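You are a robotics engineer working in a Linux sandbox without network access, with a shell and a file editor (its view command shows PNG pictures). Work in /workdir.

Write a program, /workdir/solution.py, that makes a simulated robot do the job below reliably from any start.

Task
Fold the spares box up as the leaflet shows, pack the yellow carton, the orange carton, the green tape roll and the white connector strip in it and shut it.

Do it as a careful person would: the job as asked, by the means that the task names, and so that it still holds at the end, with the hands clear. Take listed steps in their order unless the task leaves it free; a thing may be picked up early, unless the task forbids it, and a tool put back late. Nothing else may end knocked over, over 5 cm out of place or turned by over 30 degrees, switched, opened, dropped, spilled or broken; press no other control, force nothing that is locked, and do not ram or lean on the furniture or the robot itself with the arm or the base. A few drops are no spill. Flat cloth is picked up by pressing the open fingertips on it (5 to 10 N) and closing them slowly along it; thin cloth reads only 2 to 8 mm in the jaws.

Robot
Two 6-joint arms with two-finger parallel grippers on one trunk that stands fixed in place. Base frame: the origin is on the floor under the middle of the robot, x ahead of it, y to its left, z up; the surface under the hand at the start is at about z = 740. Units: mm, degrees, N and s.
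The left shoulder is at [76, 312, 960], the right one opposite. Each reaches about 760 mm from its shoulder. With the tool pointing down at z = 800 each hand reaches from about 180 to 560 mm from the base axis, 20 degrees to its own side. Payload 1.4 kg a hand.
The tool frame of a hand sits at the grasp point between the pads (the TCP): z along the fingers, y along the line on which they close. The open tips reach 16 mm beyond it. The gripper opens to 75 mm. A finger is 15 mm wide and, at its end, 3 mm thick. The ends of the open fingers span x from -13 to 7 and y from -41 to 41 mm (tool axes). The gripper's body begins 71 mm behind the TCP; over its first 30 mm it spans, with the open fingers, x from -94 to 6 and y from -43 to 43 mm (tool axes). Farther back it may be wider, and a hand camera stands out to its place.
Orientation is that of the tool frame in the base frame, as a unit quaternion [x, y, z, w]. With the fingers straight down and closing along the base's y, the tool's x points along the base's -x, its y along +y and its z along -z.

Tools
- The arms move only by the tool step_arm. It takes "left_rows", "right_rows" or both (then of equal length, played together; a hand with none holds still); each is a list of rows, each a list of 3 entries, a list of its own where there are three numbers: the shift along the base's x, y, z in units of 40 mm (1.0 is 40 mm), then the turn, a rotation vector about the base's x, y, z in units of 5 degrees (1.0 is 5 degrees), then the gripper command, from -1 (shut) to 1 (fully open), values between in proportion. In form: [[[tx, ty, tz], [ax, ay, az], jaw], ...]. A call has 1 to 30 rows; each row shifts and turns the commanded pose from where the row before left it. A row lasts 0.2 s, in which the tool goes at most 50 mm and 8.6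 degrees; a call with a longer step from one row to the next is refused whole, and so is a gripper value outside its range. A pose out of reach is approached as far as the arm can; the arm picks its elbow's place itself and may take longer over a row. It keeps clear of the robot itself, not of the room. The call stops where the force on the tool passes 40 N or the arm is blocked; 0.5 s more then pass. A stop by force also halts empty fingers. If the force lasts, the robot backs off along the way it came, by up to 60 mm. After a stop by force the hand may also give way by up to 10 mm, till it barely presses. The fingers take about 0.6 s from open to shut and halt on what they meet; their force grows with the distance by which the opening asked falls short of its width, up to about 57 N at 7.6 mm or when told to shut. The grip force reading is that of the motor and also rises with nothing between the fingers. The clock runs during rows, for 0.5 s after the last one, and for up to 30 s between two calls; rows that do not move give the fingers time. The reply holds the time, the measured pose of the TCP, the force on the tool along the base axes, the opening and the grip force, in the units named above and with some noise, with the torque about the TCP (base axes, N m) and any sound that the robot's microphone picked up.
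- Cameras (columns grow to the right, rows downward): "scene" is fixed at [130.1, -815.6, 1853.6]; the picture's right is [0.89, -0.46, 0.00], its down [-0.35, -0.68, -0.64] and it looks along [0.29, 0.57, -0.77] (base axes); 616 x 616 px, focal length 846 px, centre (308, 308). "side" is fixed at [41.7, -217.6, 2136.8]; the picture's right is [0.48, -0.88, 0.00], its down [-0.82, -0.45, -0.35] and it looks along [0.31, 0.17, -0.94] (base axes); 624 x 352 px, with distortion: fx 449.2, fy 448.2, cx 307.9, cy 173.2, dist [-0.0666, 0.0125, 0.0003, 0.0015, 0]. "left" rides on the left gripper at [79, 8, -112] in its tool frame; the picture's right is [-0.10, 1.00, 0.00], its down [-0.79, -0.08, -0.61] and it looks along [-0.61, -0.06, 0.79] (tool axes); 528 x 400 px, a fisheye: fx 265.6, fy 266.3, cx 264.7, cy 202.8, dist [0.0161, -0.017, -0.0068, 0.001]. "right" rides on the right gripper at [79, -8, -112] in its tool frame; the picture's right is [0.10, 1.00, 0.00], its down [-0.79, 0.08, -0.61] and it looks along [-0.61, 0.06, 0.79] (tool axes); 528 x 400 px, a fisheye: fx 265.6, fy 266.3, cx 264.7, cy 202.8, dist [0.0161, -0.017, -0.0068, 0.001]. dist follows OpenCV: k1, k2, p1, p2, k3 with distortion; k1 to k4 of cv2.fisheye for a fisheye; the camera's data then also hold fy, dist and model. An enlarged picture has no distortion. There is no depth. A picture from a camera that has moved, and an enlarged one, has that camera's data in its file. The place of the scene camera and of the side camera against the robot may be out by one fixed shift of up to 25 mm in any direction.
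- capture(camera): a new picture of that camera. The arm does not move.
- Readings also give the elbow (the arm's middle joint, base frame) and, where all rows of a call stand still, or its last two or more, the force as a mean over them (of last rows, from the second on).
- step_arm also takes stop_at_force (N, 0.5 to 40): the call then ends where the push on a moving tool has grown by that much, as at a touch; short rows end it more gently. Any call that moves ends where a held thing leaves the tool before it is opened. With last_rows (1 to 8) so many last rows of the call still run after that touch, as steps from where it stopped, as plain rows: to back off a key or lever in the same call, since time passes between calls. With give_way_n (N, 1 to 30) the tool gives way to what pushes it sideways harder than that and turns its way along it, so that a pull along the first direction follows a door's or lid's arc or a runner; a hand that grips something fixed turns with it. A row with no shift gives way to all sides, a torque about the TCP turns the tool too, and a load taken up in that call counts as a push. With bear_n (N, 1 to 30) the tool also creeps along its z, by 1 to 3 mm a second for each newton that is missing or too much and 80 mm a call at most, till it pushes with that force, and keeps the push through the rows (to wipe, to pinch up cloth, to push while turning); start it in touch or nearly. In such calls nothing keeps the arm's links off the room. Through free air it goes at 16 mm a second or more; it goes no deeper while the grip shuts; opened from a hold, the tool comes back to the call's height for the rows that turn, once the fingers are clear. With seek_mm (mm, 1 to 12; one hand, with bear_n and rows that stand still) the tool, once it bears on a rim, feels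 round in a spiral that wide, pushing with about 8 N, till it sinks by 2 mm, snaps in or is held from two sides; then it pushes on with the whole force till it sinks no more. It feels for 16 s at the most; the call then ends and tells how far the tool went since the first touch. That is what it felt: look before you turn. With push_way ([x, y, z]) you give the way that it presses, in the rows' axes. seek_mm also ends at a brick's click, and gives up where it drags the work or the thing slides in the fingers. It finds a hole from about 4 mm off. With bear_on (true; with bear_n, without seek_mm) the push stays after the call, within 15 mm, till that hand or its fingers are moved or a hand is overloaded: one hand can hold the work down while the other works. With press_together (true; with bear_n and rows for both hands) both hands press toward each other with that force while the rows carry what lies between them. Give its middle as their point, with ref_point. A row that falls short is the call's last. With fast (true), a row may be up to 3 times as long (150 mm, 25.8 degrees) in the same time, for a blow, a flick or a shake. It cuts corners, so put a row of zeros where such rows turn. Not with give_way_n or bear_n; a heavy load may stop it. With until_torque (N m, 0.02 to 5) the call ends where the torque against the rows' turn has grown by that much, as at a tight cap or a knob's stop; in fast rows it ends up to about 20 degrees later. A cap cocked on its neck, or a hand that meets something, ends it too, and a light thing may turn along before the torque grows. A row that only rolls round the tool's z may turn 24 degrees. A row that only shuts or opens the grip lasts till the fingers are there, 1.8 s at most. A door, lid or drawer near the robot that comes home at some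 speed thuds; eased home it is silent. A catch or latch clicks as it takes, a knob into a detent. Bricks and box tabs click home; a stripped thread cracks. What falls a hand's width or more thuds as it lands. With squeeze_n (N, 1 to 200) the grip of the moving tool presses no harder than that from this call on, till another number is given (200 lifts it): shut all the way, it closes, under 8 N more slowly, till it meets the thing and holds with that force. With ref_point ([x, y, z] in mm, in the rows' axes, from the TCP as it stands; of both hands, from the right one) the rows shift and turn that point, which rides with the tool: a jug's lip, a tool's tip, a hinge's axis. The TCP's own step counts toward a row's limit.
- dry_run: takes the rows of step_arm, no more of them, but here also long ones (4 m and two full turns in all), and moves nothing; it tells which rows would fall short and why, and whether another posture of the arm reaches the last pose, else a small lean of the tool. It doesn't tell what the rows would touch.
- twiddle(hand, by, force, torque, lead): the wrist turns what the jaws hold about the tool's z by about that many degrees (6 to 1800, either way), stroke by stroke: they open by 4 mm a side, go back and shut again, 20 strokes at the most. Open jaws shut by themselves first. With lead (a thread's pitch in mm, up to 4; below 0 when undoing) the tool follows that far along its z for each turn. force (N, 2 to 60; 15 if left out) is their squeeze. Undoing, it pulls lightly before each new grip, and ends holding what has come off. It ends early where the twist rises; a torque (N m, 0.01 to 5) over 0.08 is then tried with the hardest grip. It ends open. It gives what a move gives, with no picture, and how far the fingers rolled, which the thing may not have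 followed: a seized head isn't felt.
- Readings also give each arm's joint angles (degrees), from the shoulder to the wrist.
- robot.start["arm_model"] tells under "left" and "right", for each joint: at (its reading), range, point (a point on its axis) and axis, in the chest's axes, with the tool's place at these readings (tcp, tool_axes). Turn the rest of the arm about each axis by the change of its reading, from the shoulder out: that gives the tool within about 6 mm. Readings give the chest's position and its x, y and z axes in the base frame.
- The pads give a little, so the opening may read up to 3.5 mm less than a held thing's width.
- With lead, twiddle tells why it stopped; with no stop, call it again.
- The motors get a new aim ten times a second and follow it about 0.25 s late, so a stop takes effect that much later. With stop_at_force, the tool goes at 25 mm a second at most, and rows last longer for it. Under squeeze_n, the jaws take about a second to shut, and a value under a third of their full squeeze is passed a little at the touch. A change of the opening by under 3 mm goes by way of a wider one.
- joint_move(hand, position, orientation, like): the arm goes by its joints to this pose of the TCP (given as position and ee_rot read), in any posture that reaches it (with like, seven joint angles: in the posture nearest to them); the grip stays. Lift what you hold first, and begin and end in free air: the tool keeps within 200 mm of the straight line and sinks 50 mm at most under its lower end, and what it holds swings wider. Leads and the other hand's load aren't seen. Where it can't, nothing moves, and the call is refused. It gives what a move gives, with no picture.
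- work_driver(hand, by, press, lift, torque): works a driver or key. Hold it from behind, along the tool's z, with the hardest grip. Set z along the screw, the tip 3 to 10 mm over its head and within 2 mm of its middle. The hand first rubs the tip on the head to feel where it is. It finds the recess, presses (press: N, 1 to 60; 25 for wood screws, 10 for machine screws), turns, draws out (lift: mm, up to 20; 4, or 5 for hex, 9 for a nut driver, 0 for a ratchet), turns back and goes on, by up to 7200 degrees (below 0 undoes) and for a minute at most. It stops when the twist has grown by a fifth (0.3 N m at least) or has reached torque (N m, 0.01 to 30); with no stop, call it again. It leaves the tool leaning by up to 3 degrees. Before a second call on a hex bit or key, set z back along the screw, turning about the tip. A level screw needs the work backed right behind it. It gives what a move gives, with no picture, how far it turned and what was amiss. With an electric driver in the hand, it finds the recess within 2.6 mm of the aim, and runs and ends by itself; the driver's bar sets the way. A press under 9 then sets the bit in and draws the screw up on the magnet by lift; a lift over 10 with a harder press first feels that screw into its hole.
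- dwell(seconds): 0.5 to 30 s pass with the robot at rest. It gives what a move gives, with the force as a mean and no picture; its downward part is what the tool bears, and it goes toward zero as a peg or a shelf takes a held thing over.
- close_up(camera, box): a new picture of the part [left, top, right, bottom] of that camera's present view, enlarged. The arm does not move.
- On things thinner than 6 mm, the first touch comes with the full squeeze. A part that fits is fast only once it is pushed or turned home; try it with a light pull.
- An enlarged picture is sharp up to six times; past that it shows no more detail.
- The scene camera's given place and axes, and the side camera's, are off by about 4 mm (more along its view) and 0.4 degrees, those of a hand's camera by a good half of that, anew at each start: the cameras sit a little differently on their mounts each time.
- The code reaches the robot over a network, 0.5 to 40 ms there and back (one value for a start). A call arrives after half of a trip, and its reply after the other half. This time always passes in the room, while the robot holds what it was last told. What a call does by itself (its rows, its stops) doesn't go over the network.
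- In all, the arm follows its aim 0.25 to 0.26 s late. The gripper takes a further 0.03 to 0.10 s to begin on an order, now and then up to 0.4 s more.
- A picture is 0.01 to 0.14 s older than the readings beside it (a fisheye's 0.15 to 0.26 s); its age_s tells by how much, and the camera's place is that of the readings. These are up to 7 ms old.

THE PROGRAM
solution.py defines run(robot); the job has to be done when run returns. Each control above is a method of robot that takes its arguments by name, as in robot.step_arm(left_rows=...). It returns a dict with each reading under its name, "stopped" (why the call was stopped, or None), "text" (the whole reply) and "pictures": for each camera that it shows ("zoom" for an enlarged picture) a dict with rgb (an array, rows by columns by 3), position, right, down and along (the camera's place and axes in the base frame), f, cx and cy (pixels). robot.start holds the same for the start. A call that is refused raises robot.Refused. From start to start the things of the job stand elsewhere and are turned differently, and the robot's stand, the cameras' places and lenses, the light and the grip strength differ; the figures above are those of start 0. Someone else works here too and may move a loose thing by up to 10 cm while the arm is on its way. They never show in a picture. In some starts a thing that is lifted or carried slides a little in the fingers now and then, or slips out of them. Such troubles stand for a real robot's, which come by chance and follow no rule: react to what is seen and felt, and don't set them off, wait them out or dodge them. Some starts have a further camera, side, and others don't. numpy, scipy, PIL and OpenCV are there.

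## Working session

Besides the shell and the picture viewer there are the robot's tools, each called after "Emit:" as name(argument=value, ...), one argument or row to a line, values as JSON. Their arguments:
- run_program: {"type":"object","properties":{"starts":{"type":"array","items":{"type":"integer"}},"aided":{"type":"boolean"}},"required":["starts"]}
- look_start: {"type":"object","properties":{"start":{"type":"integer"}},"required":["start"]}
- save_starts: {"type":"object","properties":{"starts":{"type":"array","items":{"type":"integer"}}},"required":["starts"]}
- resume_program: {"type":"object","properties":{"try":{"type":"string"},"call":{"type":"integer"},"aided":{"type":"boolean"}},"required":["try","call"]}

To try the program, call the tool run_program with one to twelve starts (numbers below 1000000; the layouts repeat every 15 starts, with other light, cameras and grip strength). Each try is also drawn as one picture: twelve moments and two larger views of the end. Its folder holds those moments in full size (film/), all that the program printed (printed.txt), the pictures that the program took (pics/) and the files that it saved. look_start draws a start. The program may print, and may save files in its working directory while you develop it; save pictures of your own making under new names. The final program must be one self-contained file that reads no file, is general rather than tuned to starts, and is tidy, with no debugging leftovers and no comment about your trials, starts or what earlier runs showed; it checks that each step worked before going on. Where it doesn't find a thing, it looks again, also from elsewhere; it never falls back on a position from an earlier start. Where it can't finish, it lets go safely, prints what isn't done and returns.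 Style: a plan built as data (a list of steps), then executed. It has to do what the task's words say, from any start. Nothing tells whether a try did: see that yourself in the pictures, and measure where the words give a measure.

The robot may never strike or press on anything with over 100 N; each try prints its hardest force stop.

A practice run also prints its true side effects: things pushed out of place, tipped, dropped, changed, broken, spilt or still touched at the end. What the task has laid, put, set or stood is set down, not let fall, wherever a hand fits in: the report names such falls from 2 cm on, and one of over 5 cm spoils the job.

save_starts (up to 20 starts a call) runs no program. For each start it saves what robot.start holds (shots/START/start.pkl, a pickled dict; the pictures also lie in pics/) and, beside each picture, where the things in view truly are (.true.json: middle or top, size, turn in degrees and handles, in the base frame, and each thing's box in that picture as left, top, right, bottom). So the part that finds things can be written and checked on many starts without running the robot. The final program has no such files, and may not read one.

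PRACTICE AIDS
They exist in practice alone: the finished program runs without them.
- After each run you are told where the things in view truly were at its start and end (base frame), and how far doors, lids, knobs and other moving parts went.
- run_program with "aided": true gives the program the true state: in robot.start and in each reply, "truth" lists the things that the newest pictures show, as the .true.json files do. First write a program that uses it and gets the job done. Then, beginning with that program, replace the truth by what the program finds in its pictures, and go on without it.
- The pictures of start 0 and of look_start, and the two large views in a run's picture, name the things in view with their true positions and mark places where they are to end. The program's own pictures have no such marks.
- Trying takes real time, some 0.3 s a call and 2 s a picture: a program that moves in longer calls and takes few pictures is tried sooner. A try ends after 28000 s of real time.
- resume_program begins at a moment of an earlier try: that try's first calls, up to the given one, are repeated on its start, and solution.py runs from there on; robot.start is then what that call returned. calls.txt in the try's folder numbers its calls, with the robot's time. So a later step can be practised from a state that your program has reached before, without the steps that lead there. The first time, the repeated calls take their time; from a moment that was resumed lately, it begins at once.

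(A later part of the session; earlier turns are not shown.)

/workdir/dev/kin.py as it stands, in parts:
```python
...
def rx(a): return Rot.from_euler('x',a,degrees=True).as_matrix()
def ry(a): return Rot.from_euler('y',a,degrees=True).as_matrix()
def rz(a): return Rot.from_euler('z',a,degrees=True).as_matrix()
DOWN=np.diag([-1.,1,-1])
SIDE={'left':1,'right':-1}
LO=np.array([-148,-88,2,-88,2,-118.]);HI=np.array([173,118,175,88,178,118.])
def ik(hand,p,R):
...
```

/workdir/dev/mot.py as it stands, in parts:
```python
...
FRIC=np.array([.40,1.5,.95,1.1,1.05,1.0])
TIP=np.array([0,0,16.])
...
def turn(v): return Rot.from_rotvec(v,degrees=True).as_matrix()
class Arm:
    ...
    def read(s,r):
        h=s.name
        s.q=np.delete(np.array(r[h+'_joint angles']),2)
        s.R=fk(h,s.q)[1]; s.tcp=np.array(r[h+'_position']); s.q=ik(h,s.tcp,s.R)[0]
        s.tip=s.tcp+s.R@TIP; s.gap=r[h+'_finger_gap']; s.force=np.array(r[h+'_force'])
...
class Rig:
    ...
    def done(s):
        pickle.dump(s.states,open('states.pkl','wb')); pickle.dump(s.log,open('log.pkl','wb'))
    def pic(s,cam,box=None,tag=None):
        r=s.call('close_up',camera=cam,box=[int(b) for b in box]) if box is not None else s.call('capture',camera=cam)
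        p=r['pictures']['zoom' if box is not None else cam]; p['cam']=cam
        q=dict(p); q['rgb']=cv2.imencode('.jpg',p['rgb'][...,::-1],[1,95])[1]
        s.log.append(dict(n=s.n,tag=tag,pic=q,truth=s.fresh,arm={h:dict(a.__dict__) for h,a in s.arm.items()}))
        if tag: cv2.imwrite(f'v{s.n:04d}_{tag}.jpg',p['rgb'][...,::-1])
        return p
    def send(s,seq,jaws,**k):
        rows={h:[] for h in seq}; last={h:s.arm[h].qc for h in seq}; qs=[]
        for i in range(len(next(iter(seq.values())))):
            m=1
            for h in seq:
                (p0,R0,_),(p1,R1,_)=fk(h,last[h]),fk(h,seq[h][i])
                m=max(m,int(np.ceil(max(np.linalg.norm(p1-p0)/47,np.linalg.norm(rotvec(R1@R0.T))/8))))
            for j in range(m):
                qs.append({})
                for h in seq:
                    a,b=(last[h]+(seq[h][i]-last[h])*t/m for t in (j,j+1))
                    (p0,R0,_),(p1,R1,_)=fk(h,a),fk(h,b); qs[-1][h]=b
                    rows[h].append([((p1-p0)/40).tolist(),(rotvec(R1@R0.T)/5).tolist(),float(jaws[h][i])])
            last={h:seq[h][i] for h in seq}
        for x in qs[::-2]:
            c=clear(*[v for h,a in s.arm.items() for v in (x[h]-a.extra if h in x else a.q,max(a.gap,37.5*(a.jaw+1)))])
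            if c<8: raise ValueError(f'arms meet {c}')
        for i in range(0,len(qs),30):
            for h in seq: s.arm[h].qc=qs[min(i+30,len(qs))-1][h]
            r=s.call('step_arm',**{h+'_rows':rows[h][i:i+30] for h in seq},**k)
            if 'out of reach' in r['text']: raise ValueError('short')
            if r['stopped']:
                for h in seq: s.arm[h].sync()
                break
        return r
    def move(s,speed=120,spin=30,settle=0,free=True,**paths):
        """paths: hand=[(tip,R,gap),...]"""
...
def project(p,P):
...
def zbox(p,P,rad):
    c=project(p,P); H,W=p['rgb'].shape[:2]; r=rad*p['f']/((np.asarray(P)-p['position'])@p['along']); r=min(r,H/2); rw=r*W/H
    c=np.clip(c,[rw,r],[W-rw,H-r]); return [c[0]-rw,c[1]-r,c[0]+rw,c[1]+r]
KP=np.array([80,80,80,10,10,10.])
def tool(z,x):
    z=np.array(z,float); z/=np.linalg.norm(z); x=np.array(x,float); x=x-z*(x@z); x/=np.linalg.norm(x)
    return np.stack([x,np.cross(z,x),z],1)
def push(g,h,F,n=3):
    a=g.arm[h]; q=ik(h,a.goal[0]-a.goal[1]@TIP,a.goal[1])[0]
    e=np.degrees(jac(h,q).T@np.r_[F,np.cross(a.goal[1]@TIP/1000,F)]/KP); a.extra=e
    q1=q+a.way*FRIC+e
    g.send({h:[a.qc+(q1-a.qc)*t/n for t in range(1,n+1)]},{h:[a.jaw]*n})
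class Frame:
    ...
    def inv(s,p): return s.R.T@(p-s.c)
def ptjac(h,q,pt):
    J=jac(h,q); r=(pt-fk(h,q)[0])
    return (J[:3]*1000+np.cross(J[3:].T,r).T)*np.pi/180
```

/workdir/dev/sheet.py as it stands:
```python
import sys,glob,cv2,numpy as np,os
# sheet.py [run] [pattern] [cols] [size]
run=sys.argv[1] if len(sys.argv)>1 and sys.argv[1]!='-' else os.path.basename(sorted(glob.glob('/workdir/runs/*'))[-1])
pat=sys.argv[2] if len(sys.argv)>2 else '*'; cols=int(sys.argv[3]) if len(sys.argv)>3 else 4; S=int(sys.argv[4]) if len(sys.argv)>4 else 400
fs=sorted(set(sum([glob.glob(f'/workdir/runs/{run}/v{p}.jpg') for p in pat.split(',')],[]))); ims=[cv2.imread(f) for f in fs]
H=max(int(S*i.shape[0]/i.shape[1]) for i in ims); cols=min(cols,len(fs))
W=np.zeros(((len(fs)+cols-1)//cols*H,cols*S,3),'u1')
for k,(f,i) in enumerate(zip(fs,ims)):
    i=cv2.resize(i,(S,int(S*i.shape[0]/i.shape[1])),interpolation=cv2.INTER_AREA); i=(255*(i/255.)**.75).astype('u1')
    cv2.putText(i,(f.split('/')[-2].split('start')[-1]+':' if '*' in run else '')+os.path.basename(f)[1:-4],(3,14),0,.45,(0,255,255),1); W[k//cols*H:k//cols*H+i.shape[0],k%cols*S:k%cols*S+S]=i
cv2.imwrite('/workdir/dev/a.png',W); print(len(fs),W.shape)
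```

View /workdir/dev/a.png

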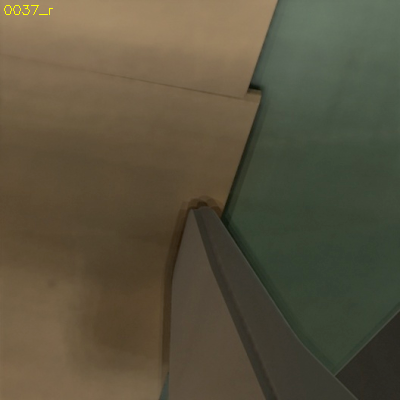

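```bash
cd /workdir; cat > dev/vis.py <<'E'
from mot import *
T=2.8
def mirror(P): return [(-u,v) for u,v in P][::-1]
def both(P): return P+mirror(P)
PAN={'base':(None,None,None,both([(86.5,-81.5),(86.5,81.5)])),
 'fw':('base',(0,-81.5),(-1,0),both([(87.2,-130),(87.2,-81.5)])),
 'wt':('fw',(0,-130),(-1,0),both([(83.7,-137),(83.7,-130)])),
 'iw':('wt',(0,-137),(-1,0),both([(29.8,-182.3),(32.5,-185.3),(62,-185.3),(64.8,-182.3),(80.3,-182.3),(83.5,-137)])),
 'bw':('base',(0,81.5),(1,0),both([(86.5,81.5),(86.5,129.7)])),
 'l':('bw',(0,129.7),(1,0),both([(82.7,129.7),(82.7,283)])),
 'lf':('l',(0,283),(1,0),both([(77,283),(66,322)]))}
for n,s in (('r',1),('l',-1)):
    m=(lambda P:P) if s>0 else mirror
    PAN[n+'s']=('base',(86.5*s,0),(0,-s),m([(86.5,-78.5),(134.5,-78.5),(134.5,78.5),(86.5,78.5)]))
    PAN[n+'fe']=(n+'s',(111*s,-78.3),(-1,0),m([(89.3,-78.3),(89.3,-138),(122.3,-138),(132.2,-118.5),(132.2,-78.3)]))
    PAN[n+'be']=(n+'s',(111*s,78.3),(1,0),m([(89.7,78.3),(132.6,78.3),(132.6,114.5),(122.5,133.5),(89.7,133.5)]))
    PAN[n+'lw']=('l',(81.5*s,206),(0,-s),m([(81.5,136),(90,138),(96.5,142.5),(102.5,149),(111,161),(122,180),(122,262),(81.5,276)]))
SLOTS=[[(29.3,-77.5),(29.3,-73),(65.5,-73),(65.5,-77.5)]]; SLOTS.append(mirror(SLOTS[0]))
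def frames(ang):
    F={'base':(np.eye(3),np.array([0,0,T/2]))}
    for n,(par,p,ax,_) in PAN.items():
        if par:
            R,t=F[par]; Q=turn(np.array([*ax,0.])*ang.get(n,0)); p=np.array([*p,0.]); F[n]=(R@Q,t+R@(p-Q@p))
    return F
def inside(poly,P):
    a=np.array(poly,float); b=np.roll(a,-1,0); x,y=P[:,0,None],P[:,1,None]
    return ((((a[:,1]>y)!=(b[:,1]>y))&(x<a[:,0]+(y-a[:,1])*(b[:,0]-a[:,0])/(b[:,1]-a[:,1]+1e-9))).sum(1)%2)==1
def samples(step=5):
    out={}
    for n,v in PAN.items():
        S=[]
        for poly in [v[3]]+(SLOTS if n=='base' else []):
            a=np.array(poly,float)
            for p,q in zip(a,np.roll(a,-1,0)):
                L=np.linalg.norm(q-p); d=(q-p)/L; k=int(L/step)
                S+=[[*(p+d*L*(i+.5)/k),0,*d,0] for i in range(k)]
        S=np.array(S); o=S[:,:2]+S[:,[4,3]]*[1,-1]*.5
        free=~np.any([inside(w[3],o)&(m!=n) for m,w in PAN.items()],0)
        out[n]=(S[:,:3],S[:,3:],free)
    return out
SAM=samples()
def campose(p): return np.stack([p['right'],p['down'],p['along']],1).astype(float),np.array(p['position'],float)
def withpose(p,R,c): return dict(p,right=R[:,0],down=R[:,1],along=R[:,2],position=c)
def outline(p,ang,im=None,S=1,col=(255,0,0)):
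    im=cv2.resize(p['rgb'],None,fx=S,fy=S,interpolation=cv2.INTER_CUBIC) if im is None else im
    for n,(R,t) in frames(ang).items():
        sg=np.sign((p['position']-t)@R[:,2]); a=np.array(PAN[n][3]); a=np.concatenate([np.linspace(x,y,12) for x,y in zip(a,np.roll(a,-1,0))])
        x=(project(p,np.c_[a,np.full(len(a),sg*T/2)]@R.T+t)+.5)*S-.5
        cv2.polylines(im,[np.clip(x*16,-1e6,1e6).astype('i4')],True,col,1,cv2.LINE_AA,4)
    return im
def fit_flat(p,pivot,ranges=(30,20,12,7,4,3,2),sig=(10,6)):
    """p in box frame. returns corrected p, (Q,t)"""
    rgb=cv2.GaussianBlur(p['rgb'].astype('f4'),(0,0),.7); red=rgb[...,0]; rg=(rgb[...,0]-rgb[...,1])/(rgb[...,0]+rgb[...,1]+30)
    P=np.concatenate([s[0][s[2]] for s in SAM.values()])+[0,0,T]; D=np.concatenate([s[1][s[2]] for s in SAM.values()])
    R0,c0=campose(p); x=np.zeros(6)
    def cam(x): Q=turn(x[3:]); return withpose(p,Q@R0,pivot+Q@(c0-pivot)+x[:3])
    for r in ranges:
        c=cam(x); a=project(c,P); d=project(c,P+D*.5)-a; n=d[:,::-1]*[-1,1]; n/=np.linalg.norm(n,axis=1)[:,None]
        s=np.arange(-r-3,r+3.01,.5); X=(a[:,None]+n[:,None]*s[:,None]).astype('f4')
        I=cv2.remap(red,X[...,0],X[...,1],cv2.INTER_LINEAR,borderMode=cv2.BORDER_REPLICATE); C=cv2.remap(rg,X[...,0],X[...,1],cv2.INTER_LINEAR)
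        G=(I[:,5:-7]-I[:,7:-5])/(I[:,:-12]+20)*(C[:,:-12]>.05)*((C[:,12:]<-.03)|(r<4)&(C[:,9:-3]<.08)); ss=s[6:-6]
        k=np.clip((G*np.exp(-.5*(ss/r)**2)).argmax(1),1,len(ss)-2); i=np.arange(len(k)); g0,g1,g2=G[i,k-1],G[i,k],G[i,k+1]
        off=ss[k]+.25*np.clip((g2-g0)/(2*g1-g0-g2+1e-6),-1,1); ok=g1>.04
        J=np.stack([((project(cam(x+e*.01),P)-a)*n).sum(1)/.01 for e in np.eye(6)],1)[ok]; off=off[ok]
        W0=np.diag(np.repeat(1/np.array(sig,float)**2,3)); dx=np.zeros(6)
        for sc in np.geomspace(r,max(.5,r/8),8):
            w=1/(1+((off-J@dx)/sc)**2)**2/max(sc,1)**2/4
            dx=np.linalg.solve(J.T*w@J+W0,J.T*w@off-W0@x)
        x+=dx
    res=off-J@dx
    return cam(x),x,int((abs(res)<1).sum()),len(res),np.median(abs(res))
def tobox(p,c,yaw):
    R,pos=campose(p); return withpose(p,rz(-yaw)@R,rz(-yaw)@(pos-[c[0],c[1],740]))
def load(run):
    L=pickle.load(open(f'/workdir/runs/{run}/log.pkl','rb'))
    for l in L: l['pic']['rgb']=cv2.imdecode(l['pic']['rgb'],1)[...,::-1].copy()
    return L
E
cat > solution.py <<'E'
import sys
sys.path.insert(0,'/workdir/dev')
from mot import *
def run(robot):
  g=Rig(robot); sc=robot.start['pictures']['scene']; B=Frame(g); rng=np.random.default_rng(0)
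  try:
    g.move(left=[(np.array([330,300,930.]),DOWN,0)],right=[(np.array([330,-200,930.]),DOWN,0)],speed=200)
    for h in ('right','left'):
      k=0
      while k<(24 if h=='right' else 14):
        p=B(rng.uniform(-120,120),rng.uniform(-150,150),rng.uniform(40,110)); R=rx(rng.uniform(-35,35))@ry(rng.uniform(-35,25))@rz(rng.uniform(-100,100))@DOWN
        q,room=ik(h,p-R@TIP,R)
        if room<25 or (q<LO+12).any() or (q>HI-12).any(): continue
        k+=1; g.move(**{h:[(p,R,0)]*2},speed=200,spin=38); g.pic(h)
      g.move(**{h:[(np.array([300,SIDE[h]*380,930.]),DOWN,0)]},speed=200)
    g.pic('scene'); g.pic('scene',zbox(sc,B(0,60,0),290))
  finally: g.done()
E
```

```text
(no output)
```

Emit:
run_program(
  starts=[13,3],
  aided=true,
)

```text
start 13: the program ran to its end; ended at 138 s after 81 calls; force stops 0; side effects: none; picture: runs/013_start13/film.png
truly, at the start (base frame, mm): spares box middle [417.0, -60.0, 741.0], turned -160.0 degrees; yellow carton middle [424.0, 275.0, 749.0], turned 62.0 degrees; spares box inside top [417.0, -62.0, 743.0], turned -160.0 degrees; orange carton middle [338.0, 176.0, 749.0], turned 48.0 degrees; green tape roll middle [539.0, 280.0, 749.0], turned -80.0 degrees; white connector strip middle [645.0, 115.0, 748.0], turned 134.0 degrees; rusty burr middle [355.0, 525.0, 755.0], turned -90.0 degrees; brass thumb nut middle [355.0, 615.0, 747.0], turned -90.0 degrees; ring burr middle [355.0, 690.0, 752.0], turned -90.0 degrees; spares box right side middle [313.0, -98.0, 741.0], turned to 0.0 degrees (shut 90.0, open 0.0); spares box right front ear middle [276.0, 3.0, 741.0], turned to -0.0 degrees (shut 90.0, open 0.0); new burr middle [400.0, 455.0, 755.0], turned -90.0 degrees; coffee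 grinder middle [495.0, 615.0, 808.0], turned -90.0 degrees; spares box front wall middle [380.0, 39.0, 741.0], turned to -0.0 degrees (shut 90.0, open 0.0); spares box right back ear middle [349.0, -197.0, 741.0], turned to 0.0 degrees (shut 90.0, open 0.0); spares box wall top middle [371.0, 65.0, 741.0], turned to -0.0 degrees (shut 90.0, open 0.0)
truly, at the end (base frame, mm): spares box middle [417.0, -60.0, 741.0], turned -160.0 degrees; yellow carton middle [424.0, 275.0, 749.0], turned 62.0 degrees; spares box inside top [417.0, -62.0, 743.0], turned -160.0 degrees; orange carton middle [338.0, 176.0, 749.0], turned 48.0 degrees; green tape roll middle [539.0, 280.0, 749.0], turned -80.0 degrees; white connector strip middle [645.0, 115.0, 748.0], turned 134.0 degrees; new burr middle [400.0, 455.0, 755.0], turned -90.0 degrees; spares box right lid wing middle [394.0, -291.0, 741.0], turned to 0.0 degrees (shut 90.0, open 0.0); rusty burr middle [355.0, 525.0, 755.0], turned -90.0 degrees; spares box right back ear middle [349.0, -197.0, 741.0], turned to 0.0 degrees (shut 90.0, open 0.0); spares box lid flap middle [521.0, -344.0, 741.0], turned to 0.0 degrees (shut 90.0, open 0.0); spares box lid middle [488.0, -254.0, 741.0], turned to 0.0 degrees (shut 90.0, open 0.0); brass thumb nut middle [355.0, 615.0, 747.0], turned -90.0 degrees; scrap tray middle [540.0, 450.0, 751.0], turned -90.0 degrees; spares box back wall middle [453.0, -160.0, 741.0], turned to -0.0 degrees (shut 90.0, open 0.0); coffee grinder middle [495.0, 615.0, 808.0], turned -90.0 degrees
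truly, parts that move: spares box right side turns from 90 (shut) to 0 (open) degrees: 0 at the start, 0 to 0 on the way, 0 at the end; spares box right front ear turns from 90 (shut) to 0 (open) degrees: -0 at the start, -0 to -0 on the way, -0 at the end; spares box front wall turns from 90 (shut) to 0 (open) degrees: -0 at the start, -0 to -0 on the way, -0 at the end; spares box right back ear turns from 90 (shut) to 0 (open) degrees: 0 at the start, 0 to 0 on the way, 0 at the end; spares box wall top turns from 90 (shut) to 0 (open) degrees: -0 at the start, -0 to -0 on the way, -0 at the end; spares box right lid wing turns from 90 (shut) to 0 (open) degrees: 0 at the start, 0 to 0 on the way, 0 at the end; spares box back wall turns from 90 (shut) to 0 (open) degrees: -0 at the start, -0 to -0 on the way, -0 at the end; spares box lid turns from 90 (shut) to 0 (open) degrees: 0 at the start, 0 to 0 on the way, 0 at the end

start 3: the program ran to its end; ended at 132 s after 81 calls; force stops 0; side effects: none; picture: runs/013_start3/film.png
truly, at the start (base frame, mm): spares box middle [499.0, -97.0, 741.0], turned 148.0 degrees; yellow carton middle [412.0, 240.0, 749.0], turned 50.0 degrees; spares box inside top [499.0, -98.0, 743.0], turned 148.0 degrees; orange carton middle [530.0, 209.0, 749.0], turned 5.0 degrees; green tape roll middle [404.0, 168.0, 749.0], turned -93.0 degrees; white connector strip middle [597.0, 140.0, 748.0], turned 124.0 degrees; spares box right back ear middle [350.0, -128.0, 741.0], turned to 0.0 degrees (shut 90.0, open 0.0); spares box right side middle [405.0, -39.0, 741.0], turned to 0.0 degrees (shut 90.0, open 0.0); spares box right lid wing middle [304.0, -222.0, 741.0], turned to 0.0 degrees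 (shut 90.0, open 0.0); spares box right front ear middle [462.0, 53.0, 741.0], turned to -0.0 degrees (shut 90.0, open 0.0); spares box back wall middle [444.0, -187.0, 741.0], turned to -0.0 degrees (shut 90.0, open 0.0); spares box lid middle [391.0, -272.0, 741.0], turned to 0.0 degrees (shut 90.0, open 0.0); new burr middle [400.0, 405.0, 755.0], turned -90.0 degrees; spares box front wall middle [555.0, -6.0, 741.0], turned to -0.0 degrees (shut 90.0, open 0.0); spares box wall top middle [569.0, 17.0, 741.0], turned to -0.0 degrees (shut 90.0, open 0.0); spares box inner wall middle [583.0, 40.0, 741.0], turned to 0.0 degrees (shut 90.0, open 0.0)
truly, at the end (base frame, mm): spares box middle [499.0, -97.0, 741.0], turned 148.0 degrees; yellow carton middle [412.0, 240.0, 749.0], turned 50.0 degrees; spares box inside top [499.0, -98.0, 743.0], turned 148.0 degrees; orange carton middle [530.0, 209.0, 749.0], turned 5.0 degrees; green tape roll middle [404.0, 168.0, 749.0], turned -93.0 degrees; white connector strip middle [597.0, 140.0, 748.0], turned 124.0 degrees; spares box lid flap middle [341.0, -354.0, 741.0], turned to 0.0 degrees (shut 90.0, open 0.0); new burr middle [400.0, 405.0, 755.0], turned -90.0 degrees; rusty burr middle [355.0, 475.0, 755.0], turned -90.0 degrees; spares box lid middle [391.0, -272.0, 741.0], turned to 0.0 degrees (shut 90.0, open 0.0); spares box right lid wing middle [304.0, -222.0, 741.0], turned to 0.0 degrees (shut 90.0, open 0.0); spares box left lid wing middle [475.0, -327.0, 741.0], turned to 0.0 degrees (shut 90.0, open 0.0); brass thumb nut middle [355.0, 565.0, 747.0], turned -90.0 degrees; scrap tray middle [540.0, 400.0, 751.0], turned -90.0 degrees; coffee grinder middle [495.0, 565.0, 808.0], turned -90.0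 degrees; spares box back wall middle [444.0, -187.0, 741.0], turned to -0.0 degrees (shut 90.0, open 0.0)
truly, parts that move: spares box right back ear turns from 90 (shut) to 0 (open) degrees: 0 at the start, 0 to 0 on the way, 0 at the end; spares box right side turns from 90 (shut) to 0 (open) degrees: 0 at the start, 0 to 0 on the way, 0 at the end; spares box right lid wing turns from 90 (shut) to 0 (open) degrees: 0 at the start, 0 to 0 on the way, 0 at the end; spares box right front ear turns from 90 (shut) to 0 (open) degrees: -0 at the start, -0 to -0 on the way, -0 at the end; spares box back wall turns from 90 (shut) to 0 (open) degrees: -0 at the start, -0 to -0 on the way, -0 at the end; spares box lid turns from 90 (shut) to 0 (open) degrees: 0 at the start, 0 to 0 on the way, 0 at the end; spares box front wall turns from 90 (shut) to 0 (open) degrees: -0 at the start, -0 to -0 on the way, -0 at the end; spares box wall top turns from 90 (shut) to 0 (open) degrees: -0 at the start, -0 to -0 on the way, -0 at the end
```

```bash
cd /workdir; cat > dev/t.py <<'E'
import sys; sys.path.insert(0,'dev')
from vis import *
ims=[];D={}
for run in ('013_start13','013_start3'):
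  for l in load(run):
    b=l['truth']['spares box']; p=tobox(l['pic'],b['centre'],b['yaw']); h=p['cam']; Rb=rz(b['yaw'])
    piv=Rb.T@(l['arm'][h]['tcp']-[*b['centre'][:2],740]) if h in SIDE else np.zeros(3)
    c,x,n,m,r=fit_flat(p,piv,**({} if h in SIDE else dict(sig=(20,.5),ranges=(40,25,12,7,4,3,2))))
    xb=np.r_[Rb@x[:3],Rb@x[3:]]
    if h in SIDE: D.setdefault((run,h),[]).append((l['arm'][h],xb,n,m))
    if l['n']%5==0 or h=='scene': print(run,h,xb,n,m,round(r,2), (l['arm'][h]['R'].T@xb[3:],l['arm'][h]['q']) if h in SIDE else '')
    if l['n']%17==0 and h in SIDE: ims.append(outline(c,{}))
pickle.dump(D,open('dev/D.pkl','wb'))
cv2.imwrite('dev/a.png',np.hstack(ims[:3])[...,::-1])
E
python3 dev/t.py
```

```text
013_start13 right [ 2.2  1.8 -7.1 -1.6 -2.3  1.4] 178 182 0.18 (array([ 2.2,  0. , -2.2]), array([26.1, 35.5, 90.2, 44.9, 57.2, -2.9]))
013_start13 right [ 2.7  5.2 -1.9 -0.9 -1.3  2.3] 202 211 0.15 (array([ 1.4,  1.2, -2.1]), array([ 22.7,  48.1,  71.9,  64.2,  93.9, -75.6]))
013_start13 right [-0.4  0.9 -2.2 -1.8 -0.1  2.1] 185 189 0.15 (array([ 0.1,  1.5, -2.3]), array([ 23.2,  22.5, 118.2,  30.9,  91. , -62.6]))
013_start13 right [ 1.9  2.6 -2.3 -2.3 -1.4  1.5] 223 238 0.2 (array([ 1.5,  1.5, -2.3]), array([ 13.7,  37.7,  97.9,  28.8,  70.9, -47.2]))
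013_start13 right [ 2.3 -0.3 -6.  -0.9 -2.4  4.3] 210 223 0.17 (array([-0.8, -2. , -4.5]), array([ 35.1,  31.9, 110.6,  37.8,  75.9, 100.3]))
013_start13 left [ 6.2 12.8 -8.2  3.   1.3  0.3] 174 179 0.13 (array([-2.7, -1.9, -0.2]), array([42. , 35.5, 90. , 49.9, 91. , 99.5]))
013_start13 left [10.6 13.8 -8.4  3.   0.7  0.2] 220 245 0.18 (array([-2.4, -1.1,  1.6]), array([ 60. ,  43. ,  89.2,  32.6, 120.9,  96.3]))
013_start13 scene [  1.7  21.8 -10.7  -0.1  -0.1   0.2] 119 151 0.18 
013_start13 scene [  1.9  22.4 -10.7  -0.   -0.1   0.2] 127 155 0.21 
013_start3 right [ 4.6 -2.9 -2.8 -1.3  0.8 -3.8] 237 241 0.17 (array([ 1.1, -1.1,  3.8]), array([22.3, 52.3, 72.3, 46.7, 77.1, 61.8]))
013_start3 right [ 3.1  3.4 -2.1 -0.3 -1.2 -1.5] 160 162 0.14 (array([ 1.2, -0.3,  1.5]), array([ 40.4,  51. ,  60.8,  65.5,  92. , -17.6]))
013_start3 right [ 3.  -1.7 -0.8 -0.7 -0.2 -2. ] 185 190 0.15 (array([ 0.5, -1.3,  1.6]), array([18.8, 43.2, 73.7, 43.1, 92.6, 70.8]))
013_start3 right [-1.   1.4 -0.8  0.1  0.3 -2.7] 227 231 0.16 (array([0.9, 0.2, 2.5]), array([ 11.3,  23.6, 111.8,  21.6,  89.6,   7.1]))
013_start3 right [-4.1 -0.4 -1.5 -1.4 -0.3 -3.8] 147 152 0.15 (array([1.1, 0.6, 3.9]), array([ 21. ,  40.2,  91.6,  57.6,  71.9, -78.4]))
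013_start3 left [-0.3 -2.2 -2.7 -0.1  1.1 -2.2] 232 238 0.18 (array([1.4, 0.6, 1.9]), array([ 33.5,  35.8,  90.6,  30.2, 103.1,   4.6]))
013_start3 left [ 5.7 -0.8  0.7 -0.4 -0.9 -0.9] 324 326 0.2 (array([ 0.1, -0.4,  1.2]), array([27.7, 56.9, 52.8, 54.4, 58.3, -8.2]))
013_start3 scene [  0.8 -11.  -17.5  -0.4   0.3  -0.3] 273 281 0.14 
013_start3 scene [  0.5 -10.7 -17.1  -0.4   0.3  -0.3] 266 288 0.17 
```

View /workdir/dev/a.png

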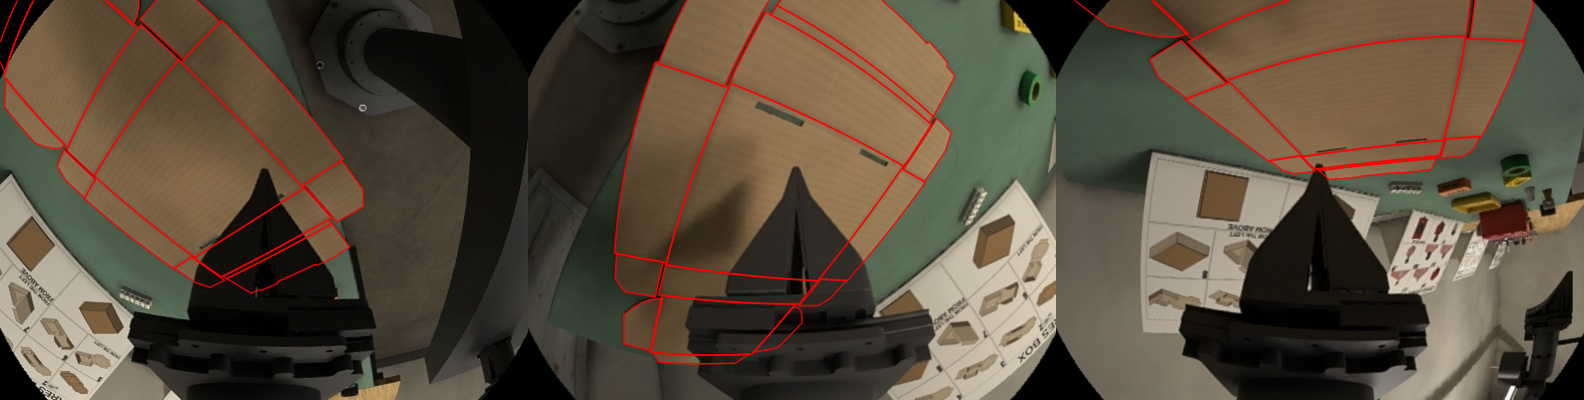

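```bash
cd /workdir; cat > dev/t2.py <<'E'
import sys; sys.path.insert(0,'dev')
from vis import *
np.set_printoptions(precision=2)
D=pickle.load(open('dev/D.pkl','rb'))
def feats(h,a,kinds):
    J=jac(h,a['q']); J[:3]*=1000*np.pi/180; R=a['R']; q=a['q']; out=[]
    cam=R@[79,8*SIDE[h],-112]; pts=fk(h,q)[2]; com=a['tcp']+R@[-44,0,-120]
    if 'o' in kinds: out.append(J)
    if 'b' in kinds: out.append(J*a['way'])
    if 'g' in kinds: 
        tq=ptjac(h,q,com)[2]*57.3/300; out.append((J*tq)[:,1:5])
    if 'c' in kinds: out.append(np.r_[R,0*R])
    if 'r' in kinds: out.append(np.r_[np.cross(R.T,-cam).T,R])
    if 'w' in kinds: out.append(np.c_[np.eye(6)[:,:3],np.r_[np.cross([0,0,np.pi/180],a['tcp']-[450,-80,0]),0,0,1]])
    if 'l' in kinds: out.append(J*(q-[25,40,90,45,90,0])/60)
    if 's' in kinds: out.append(np.c_[J*np.sin(np.radians(q)),J*np.cos(np.radians(q))])
    return np.concatenate(out,1)
for (run,h),v in D.items():
    v=[x for x in v if x[2]>120 and x[2]>.9*x[3]]; print(run,h,len(v))
    y=np.array([x[1] for x in v]); W=np.array([1,1,1,3,3,3])
    for kinds in ('o','oc','ocw','obcw','ogcw','ocwl','obgcrwl'):
        A=np.array([feats(h,x[0],kinds) for x in v]); M=(A*W[:,None]).reshape(-1,A.shape[2])
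        x=np.linalg.solve(M.T@M+.05*np.eye(M.shape[1]),M.T@(y*W).ravel()); print('  ',kinds,np.sqrt(((A@x-y)**2).mean(0)),x if kinds in('ocw','obgcrwl') else '')
E
python3 dev/t2.py
```

```text
013_start13 right 23
   o [3.25 2.67 2.18 0.79 0.74 0.95] 
   oc [2.73 2.29 2.27 0.78 0.75 0.96] 
   ocw [1.71 1.93 1.69 0.71 0.78 0.95] [ 0.76 -1.41  2.61 -1.56  1.73 -2.92 -1.99  0.99 -3.86  7.4   4.38 -6.82 -0.57]
   obcw [1.58 1.49 1.5  0.48 0.58 0.45] 
   ogcw [1.6  1.98 1.86 0.6  0.54 0.95] 
   ocwl [1.7  1.96 1.53 0.61 0.51 0.69] 
   obgcrwl [1.49 1.47 1.28 0.41 0.43 0.42] [ 0.69  0.25 -1.27 -0.35  1.75 -2.81 -0.15 -0.1  -0.05 -0.37 -0.36 -0.85  0.36 -2.04  1.51  0.33  1.31 -0.16  5.48  0.17 -0.05 -0.26  1.79  1.17 -0.98 -0.41  0.19  0.63  0.63 -1.08 -0.24 -0.12]
013_start13 left 12
   o [2.74 3.72 2.28 0.66 0.61 0.93] 
   oc [2.07 2.77 2.24 0.65 0.59 0.92] 
   ocw [1.83 1.85 2.01 0.63 0.59 0.92] [-0.69  0.44  1.28  1.09  1.33  1.37 -3.16 -1.77 -1.26  5.74 -5.42  0.11 -0.45]
   obcw [1.34 1.28 0.97 0.38 0.42 0.36] 
   ogcw [1.86 1.74 1.95 0.43 0.42 0.95] 
   ocwl [1.69 1.59 1.74 0.38 0.36 0.68] 
   obgcrwl [1.09 0.83 0.79 0.28 0.24 0.36] [-0.33  0.28 -1.73  2.56  1.67  1.15 -0.07 -0.23 -0.12 -0.58 -0.66 -0.73 -0.32 -1.1  -1.71 -0.01 -0.36 -0.04  4.7   0.4   0.01 -0.52  2.34 -2.12 -1.74 -0.76 -1.03  0.27  0.   -0.37  0.07 -0.41]
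013_start3 right 23
   o [2.72 2.58 1.82 0.68 0.43 0.89] 
   oc [1.85 1.47 1.34 0.64 0.43 0.89] 
   ocw [1.59 1.33 1.27 0.61 0.43 0.89] [ 0.09 -0.87  2.36 -1.55  1.13  2.72 -3.65  1.54 -1.93  3.28  1.91 -1.29 -0.35]
   obcw [1.03 0.85 1.13 0.49 0.35 0.33] 
   ogcw [1.58 1.35 1.19 0.51 0.36 0.89] 
   ocwl [1.48 1.34 0.97 0.44 0.41 0.69] 
   obgcrwl [0.96 0.85 0.82 0.34 0.2  0.25] [ 0.06 -2.33  1.61  0.03  1.    3.08 -0.17 -0.14 -0.06 -0.36 -0.29 -0.68 -0.96  0.78  0.63  0.13  0.64 -0.02  3.94  0.36 -0.08 -0.54  1.46  0.88 -4.33 -0.35  0.17  0.04 -0.04 -1.14 -0.82 -0.27]
013_start3 left 14
   o [3.77 3.46 2.5  0.9  0.82 1.4 ] 
   oc [3.02 3.31 2.54 0.86 0.82 1.39] 
   ocw [2.82 2.24 1.78 0.86 0.89 1.41] [ -0.56  -1.75   2.09   0.68  -0.76  -2.6   -0.72  -1.25  -6.01   6.86  -6.48 -11.61  -0.83]
   obcw [1.82 1.16 1.09 0.44 0.44 0.34] 
   ogcw [2.75 2.42 1.64 0.72 0.72 1.36] 
   ocwl [2.86 2.37 1.52 0.6  0.76 0.99] 
   obgcrwl [1.74 1.07 0.92 0.37 0.4  0.33] [-0.51 -1.17  2.32  0.17 -0.69 -2.86 -0.17 -0.09 -0.02 -0.89 -0.59 -1.36 -0.74  1.31  0.74 -1.3   1.65  0.2   0.86 -0.02 -0.03  0.04  2.8  -2.61  0.22 -0.27  0.18 -0.7   0.73  0.01 -0.48 -0.14]
```

```bash
cd /workdir; python3 - <<'E'
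s=open('dev/mot.py').read()
s=s.replace("""        rows={h:[] for h in seq}; last""","""        seq={h:list(v)+[v[-1]]*2 for h,v in seq.items()}; jaws={h:list(v)+[v[-1]]*2 for h,v in jaws.items()}
        rows={h:[] for h in seq}; last""")
open('dev/mot.py','w').write(s)
E
cat >> dev/vis.py <<'E'
def truepose(g,h,tag=None):
    a=g.arm[h]; p=g.pic(h,tag=tag); b=g.truth['spares box']; B=Frame(g); piv=B.inv(a.tcp)
    c,x,n,m,r=fit_flat(tobox(p,b['centre'],b['yaw']),piv)
    R=turn(x[3:])@B.R.T@a.R
    return piv+x[:3]+R@TIP,R,x
E
cat > solution.py <<'E'
import sys
sys.path.insert(0,'/workdir/dev')
from vis import *
def run(robot):
  g=Rig(robot); B=Frame(g); h='right'
  try:
    R0=B.R@tool([0,0,-1],[0,1,0]); a=g.arm['right']
    RL=rz(-50)@ry(-30)@DOWN
    g.move(left=[(np.array([350,250,930.]),RL,0)],right=[(np.array([300,-220,900.]),R0,40)],speed=200)
    g.move(left=[(B(-20,-65,100),RL,0),(B(-20,-65,20),RL,0)],settle=2)
    g.move(left=[(B(-20,-65,2),RL,0)],free=False,speed=30); push(g,'left',[0,0,-12])
    for t,S,sy,gap in ((6,35,1,60),(15,35,1,40),(30,35,1,40),(-10,35,-1,40),(-22,35,-1,40),(45,25,1,40)):
      B=Frame(g); off=gap/2+(3 if sy<0 else 0); cor=np.zeros(3); Q=np.eye(3)
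      def P(u,w):
        R=B.R@Q.T@ry(t)@B.R.T@R0
        return (B(*(np.array([u,65,w])-cor))-R[:,1]*sy*off,R,gap)
      fin=lambda: a.tip+a.R[:,1]*sy*off
      def sh(x):
        tp,R,_=truepose(g,h); f=tp+R[:,1]*sy*off
        print(f"{x}:{f[0]:.1f},{f[2]:.1f}={g.fresh['right side']['now']:.0f}",end=' ')
      g.move(right=[P(139,40),P(139,15)],settle=1)
      tp,R,x=truepose(g,h); Q=turn(x[3:]); cor=tp+R[:,1]*sy*off-B.inv(fin())
      g.move(right=[P(139,8)],settle=1)
      tp,R,x=truepose(g,h); cor=tp+R[:,1]*sy*off-B.inv(fin())
      g.move(right=[P(138,-6)],free=False,speed=15)
      print('\nT',t,S,g.n); sh('t')
      q0=a.q.copy(); J=ptjac(h,q0,fin()); d=-B.R[:,0]
      dq=np.zeros(6); dq[3:5]=np.linalg.solve(J[:2,3:5],d[:2])
      up=ik(h,a.tcp+[0,0,1],a.R)[0]-q0
      way=np.sign(up); way[3:5]=np.sign(dq[3:5]); way[[0,5]]=0
      fr=way*FRIC*[1,-.2,-.2,1,1,1]
      for s in (8,16,S):
        g.send({h:[q0+fr+dq*s]},{h:[a.jaw]}); sh(s)
      g.pic('right',[264+sy*45-44,140,264+sy*45+44,207],tag='z')
      for z in (0,3,6,10,15):
        g.send({h:[q0+way*FRIC+dq*(S+48-np.sqrt(48**2-z*z))+up*z]},{h:[a.jaw]}); sh('z%d'%z)
      a.goal=(a.tip,a.R)
      if g.fresh['right side']['now']>5: break
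  finally: g.done()
E
```

```text
(no output)
```

Emit:
run_program(
  starts=[13],
  aided=true,
)

```text
start 13: the program crashed; ended at 105 s after 124 calls; force stops 0; side effects: sb box is still touched; sb box right side is still touched; picture: runs/014_start13/film.png
truly, at the start (base frame, mm): spares box middle [417.0, -60.0, 741.0], turned -160.0 degrees; yellow carton middle [424.0, 275.0, 749.0], turned 62.0 degrees; spares box inside top [417.0, -62.0, 743.0], turned -160.0 degrees; orange carton middle [338.0, 176.0, 749.0], turned 48.0 degrees; green tape roll middle [539.0, 280.0, 749.0], turned -80.0 degrees; white connector strip middle [645.0, 115.0, 748.0], turned 134.0 degrees; rusty burr middle [355.0, 525.0, 755.0], turned -90.0 degrees; brass thumb nut middle [355.0, 615.0, 747.0], turned -90.0 degrees; ring burr middle [355.0, 690.0, 752.0], turned -90.0 degrees; spares box right side middle [313.0, -98.0, 741.0], turned to 0.0 degrees (shut 90.0, open 0.0); spares box right front ear middle [276.0, 3.0, 741.0], turned to -0.0 degrees (shut 90.0, open 0.0); new burr middle [400.0, 455.0, 755.0], turned -90.0 degrees; coffee grinder middle [495.0, 615.0, 808.0], turned -90.0 degrees; spares box front wall middle [380.0, 39.0, 741.0], turned to -0.0 degrees (shut 90.0, open 0.0); spares box right back ear middle [349.0, -197.0, 741.0], turned to 0.0 degrees (shut 90.0, open 0.0); spares box wall top middle [371.0, 65.0, 741.0], turned to -0.0 degrees (shut 90.0, open 0.0)
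truly, at the end (base frame, mm): spares box middle [427.0, -63.0, 743.0], turned -155.0 degrees; yellow carton middle [424.0, 275.0, 749.0], turned 62.0 degrees; spares box inside top [428.0, -64.0, 745.0], turned -155.0 degrees; orange carton middle [338.0, 176.0, 749.0], turned 48.0 degrees; green tape roll middle [539.0, 280.0, 749.0], turned -80.0 degrees; white connector strip middle [645.0, 115.0, 748.0], turned 134.0 degrees; spares box front wall middle [383.0, 34.0, 741.0], turned to 1.2 degrees (shut 90.0, open 0.0); spares box wall top middle [372.0, 59.0, 742.0], turned to -0.0 degrees (shut 90.0, open 0.0); spares box right back ear middle [371.0, -204.0, 747.0], turned to -0.0 degrees (shut 90.0, open 0.0); spares box right side middle [327.0, -108.0, 745.0], turned to 4.3 degrees (shut 90.0, open 0.0); spares box inner wall middle [361.0, 83.0, 742.0], turned to -0.0 degrees (shut 90.0, open 0.0); spares box left front ear middle [483.0, 81.0, 742.0], turned to 1.2 degrees (shut 90.0, open 0.0); spares box left side middle [528.0, -17.0, 743.0], turned to 0.0 degrees (shut 90.0, open 0.0); spares box right front ear middle [282.0, -11.0, 743.0], turned to 1.0 degrees (shut 90.0, open 0.0); spares box right lid wing middle [423.0, -295.0, 744.0], turned to 0.0 degrees (shut 90.0, open 0.0); spares box back wall middle [471.0, -159.0, 744.0], turned to -1.2 degrees (shut 90.0, open 0.0)
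truly, parts that move: spares box right side turns from 90 (shut) to 0 (open) degrees: 0 at the start, 0 to 4.4 on the way, 4.3 at the end; spares box right front ear turns from 90 (shut) to 0 (open) degrees: -0 at the start, -0 to 1.1 on the way, 1 at the end; spares box front wall turns from 90 (shut) to 0 (open) degrees: -0 at the start, -0 to 1.5 on the way, 1.2 at the end; spares box right back ear turns from 90 (shut) to 0 (open) degrees: 0 at the start, 0 to 0 on the way, -0 at the end; spares box wall top turns from 90 (shut) to 0 (open) degrees: -0 at the start, -0 to -0 on the way, -0 at the end; spares box right lid wing turns from 90 (shut) to 0 (open) degrees: 0 at the start, 0 to 0 on the way, 0 at the end; spares box back wall turns from 90 (shut) to 0 (open) degrees: -0 at the start, -1.3 to -0 on the way, -1.2 at the end; spares box lid turns from 90 (shut) to 0 (open) degrees: 0 at the start, 0 to 0 on the way, 0 at the end

T 6 35 17
t:141.2,-2.6=0 8:141.2,-2.8=0 16:141.3,-2.3=0 35:134.5,-2.2=-0 z0:134.2,-2.4=0 z3:134.2,-2.1=1 z6:134.1,-1.5=1 z10:134.3,-0.6=3 z15:134.3,1.9=4 
T 15 35 45
t:144.3,-1.7=1 8:143.8,-2.0=1 16:143.7,-2.1=1 35:115.8,5.2=0 z0:111.5,6.7=0 z3:109.7,8.3=0 z6:107.6,11.6=0 z10:103.3,17.1=0 z15:102.6,22.4=0 
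T 30 35 76
t:144.4,-0.9=0 8:144.5,-0.6=0 16:144.7,-0.2=0 35:114.3,16.0=0 z0:111.6,17.4=0 z3:108.4,21.8=0 z6:104.5,27.2=0 z10:102.2,31.6=0 z15:100.1,38.3=0 
T -10 35 106
t:141.9,-3.1=0 8:142.1,-3.1=0 16:141.9,-3.1=0 35:141.5,-3.0=0 z0:141.8,-3.3=0 z3:136.8,-2.5=0 z6:136.8,-2.4=0 z10:137.1,-2.0=1 z15:137.1,2.5=4 Traceback (most recent call last):
  File "<frozen runpy>", line 203, in _run_module_as_main
  File "<frozen runpy>", line 88, in _run_code
  File "solution.py", line 21, in run
    g.move(right=[P(139,40),P(139,15)],settle=1)
    ~~~~~~^^^^^^^^^^^^^^^^^^^^^^^^^^^^^^^^^^^^^^
  File "/workdir/dev/mot.py", line 91, in move
    r=s.send(seq,jaws)
  File "/workdir/dev/mot.py", line 64, in send
    if c<8: raise ValueError(f'arms meet {c}')
            ^^^^^^^^^^^^^^^^^^^^^^^^^^^^^^^^^^
ValueError: arms meet 6.574969603237649
```

```bash
cd /workdir; python3 dev/sheet.py - '*' 6 260
```

```text
4 (260, 1040, 3)
```

View /workdir/dev/a.png

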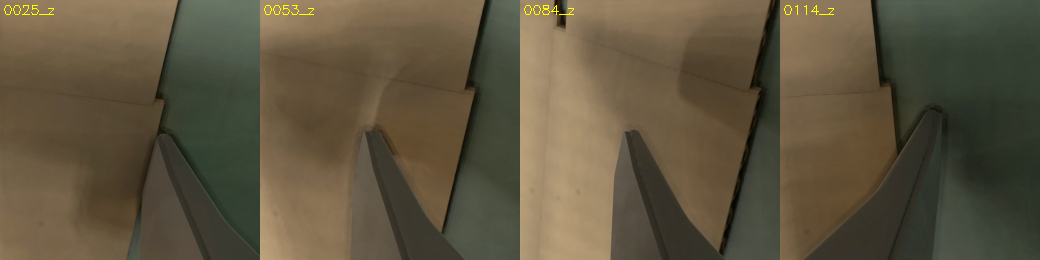

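```bash
cd /workdir; cat >> dev/mot.py <<'E'
def load_offset(h,q,pt,F): return np.degrees(ptjac(h,q,pt).T@F*57.3/1000/KP)
E
cat > solution.py <<'E'
import sys
sys.path.insert(0,'/workdir/dev')
from vis import *
def run(robot):
  g=Rig(robot); B=Frame(g); h='right'; sc=robot.start['pictures']['scene']
  try:
    R0=B.R@tool([0,0,-1],[0,1,0]); a=g.arm['right']
    RL=rx(-25)@ry(12)@rz(-20)@DOWN
    g.move(left=[(np.array([350,250,930.]),RL,0)],right=[(np.array([300,-220,900.]),R0,40)],speed=200)
    g.move(left=[(B(0,0,100),RL,0),(B(0,0,20),RL,0)],settle=2)
    g.move(left=[(B(0,0,2),RL,0)],free=False,speed=30); push(g,'left',[0,0,-12])
    for t,sy,gap in ((10,-1,0),):
      B=Frame(g); off=gap/2+(3 if sy<0 else 0); cor=np.zeros(3); Q=np.eye(3)
      def P(u,w):
        R=B.R@Q.T@ry(t)@B.R.T@R0
        return (B(*(np.array([u,35,w])-cor))-R[:,1]*sy*off,R,gap)
      fin=lambda: a.tip+a.R[:,1]*sy*off
      def sh(x):
        tp,R,_=truepose(g,h); f=tp+R[:,1]*sy*off
        print(g.n,f"{x}:{f[0]:.1f},{f[2]:.1f}={g.fresh['right side']['now']:.0f}",B.inv(fin())+cor,a.qc-a.q,g.fresh['spares box']['centre'],g.fresh['spares box']['yaw'])
      g.move(right=[P(139,40),P(139,15)],settle=1)
      tp,R,x=truepose(g,h); Q=turn(x[3:]); cor=tp+R[:,1]*sy*off-B.inv(fin())
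      g.move(right=[P(138,8)],settle=1)
      tp,R,x=truepose(g,h); cor=tp+R[:,1]*sy*off-B.inv(fin())
      g.move(right=[P(136,-5)],free=False,speed=15)
      sh('t')
      q0=a.q.copy(); d=-B.R[:,0]; e=load_offset(h,q0,fin(),d); print(e)
      up=ik(h,a.tcp+[0,0,1],a.R)[0]-q0
      for f in (1,2,4):
        g.send({h:[q0+e*f+np.sign(e)*FRIC*[0,0,0,1,1,0]+np.sign(up)*FRIC*[0,.5,.5,0,0,0]]},{h:[a.jaw]}); sh(f)
      a.goal=(a.tip.copy(),a.R.copy()); a.qd=a.q.copy(); a.extra=e*4; p0,R1=a.goal; a.way[:]=0
      for th in (5,10,20,30,45,60):
        g.move(right=[(p0+B.R@[48*np.cos(np.radians(th))-48,0,48*np.sin(np.radians(th))],R1)],free=False,speed=20); sh(th)
      g.pic('right',tag='r'); g.pic('scene',zbox(sc,B(60,0,20),170),'s')
  finally: g.done()
E
```

```text
(no output)
```

Emit:
run_program(
  starts=[13],
  aided=true,
)

```text
start 13: the program crashed; ended at 5 s after 1 calls; force stops 0; side effects: none; picture: runs/015_start13/film.png
truly, at the start (base frame, mm): spares box middle [417.0, -60.0, 741.0], turned -160.0 degrees; yellow carton middle [424.0, 275.0, 749.0], turned 62.0 degrees; spares box inside top [417.0, -62.0, 743.0], turned -160.0 degrees; orange carton middle [338.0, 176.0, 749.0], turned 48.0 degrees; green tape roll middle [539.0, 280.0, 749.0], turned -80.0 degrees; white connector strip middle [645.0, 115.0, 748.0], turned 134.0 degrees; rusty burr middle [355.0, 525.0, 755.0], turned -90.0 degrees; brass thumb nut middle [355.0, 615.0, 747.0], turned -90.0 degrees; ring burr middle [355.0, 690.0, 752.0], turned -90.0 degrees; spares box right side middle [313.0, -98.0, 741.0], turned to 0.0 degrees (shut 90.0, open 0.0); spares box right front ear middle [276.0, 3.0, 741.0], turned to -0.0 degrees (shut 90.0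, open 0.0); new burr middle [400.0, 455.0, 755.0], turned -90.0 degrees; coffee grinder middle [495.0, 615.0, 808.0], turned -90.0 degrees; spares box front wall middle [380.0, 39.0, 741.0], turned to -0.0 degrees (shut 90.0, open 0.0); spares box right back ear middle [349.0, -197.0, 741.0], turned to 0.0 degrees (shut 90.0, open 0.0); spares box wall top middle [371.0, 65.0, 741.0], turned to -0.0 degrees (shut 90.0, open 0.0)
truly, at the end (base frame, mm): spares box middle [417.0, -60.0, 741.0], turned -160.0 degrees; yellow carton middle [424.0, 275.0, 749.0], turned 62.0 degrees; spares box inside top [417.0, -62.0, 743.0], turned -160.0 degrees; orange carton middle [338.0, 176.0, 749.0], turned 48.0 degrees; green tape roll middle [539.0, 280.0, 749.0], turned -80.0 degrees; white connector strip middle [645.0, 115.0, 748.0], turned 134.0 degrees; spares box right back ear middle [349.0, -197.0, 741.0], turned to 0.0 degrees (shut 90.0, open 0.0); spares box right lid wing middle [394.0, -291.0, 741.0], turned to 0.0 degrees (shut 90.0, open 0.0); spares box right side middle [313.0, -98.0, 741.0], turned to 0.0 degrees (shut 90.0, open 0.0); spares box back wall middle [453.0, -160.0, 741.0], turned to -0.0 degrees (shut 90.0, open 0.0); spares box lid middle [488.0, -254.0, 741.0], turned to 0.0 degrees (shut 90.0, open 0.0); spares box inner wall middle [361.0, 90.0, 741.0], turned to 0.0 degrees (shut 90.0, open 0.0); spares box wall top middle [371.0, 65.0, 741.0], turned to -0.0 degrees (shut 90.0, open 0.0); new burr middle [400.0, 455.0, 755.0], turned -90.0 degrees; spares box right front ear middle [276.0, 3.0, 741.0], turned to -0.0 degrees (shut 90.0, open 0.0); spares box front wall middle [380.0, 39.0, 741.0], turned to -0.0 degrees (shut 90.0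, open 0.0)
truly, parts that move: spares box right side turns from 90 (shut) to 0 (open) degrees: 0 at the start, 0 to 0 on the way, 0 at the end; spares box right front ear turns from 90 (shut) to 0 (open) degrees: -0 at the start, -0 to -0 on the way, -0 at the end; spares box front wall turns from 90 (shut) to 0 (open) degrees: -0 at the start, -0 to -0 on the way, -0 at the end; spares box right back ear turns from 90 (shut) to 0 (open) degrees: 0 at the start, 0 to 0 on the way, 0 at the end; spares box wall top turns from 90 (shut) to 0 (open) degrees: -0 at the start, -0 to -0 on the way, -0 at the end; spares box right lid wing turns from 90 (shut) to 0 (open) degrees: 0 at the start, 0 to 0 on the way, 0 at the end; spares box back wall turns from 90 (shut) to 0 (open) degrees: -0 at the start, -0 to -0 on the way, -0 at the end; spares box lid turns from 90 (shut) to 0 (open) degrees: 0 at the start, 0 to 0 on the way, 0 at the end
Traceback (most recent call last):
  File "solution.py", line 10, in run
    g.move(left=[(B(0,0,100),RL,0),(B(0,0,20),RL,0)],settle=2)
    ~~~~~~^^^^^^^^^^^^^^^^^^^^^^^^^^^^^^^^^^^^^^^^^^^^^^^^^^^^
  File "/workdir/dev/mot.py", line 86, in move
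    if room<1 or (q<LO+1.5).any() or (q>HI-1.5).any(): raise ValueError(f'reach {h} {p1} {q} {room}')
                                                       ^^^^^^^^^^^^^^^^^^^^^^^^^^^^^^^^^^^^^^^^^^^^^^
ValueError: reach left [417. -60. 840.] [34.7 77.3 13.8 84.8 62.7 13.1] -0.8785390907577266
```

```bash
cd /workdir; python3 dev/sheet.py - '*' 6 400
```

```text
Traceback (most recent call last):
  File "/workdir/dev/sheet.py", line 6, in <module>
    H=max(int(S*i.shape[0]/i.shape[1]) for i in ims); cols=min(cols,len(fs))
ValueError: max() iterable argument is empty
```

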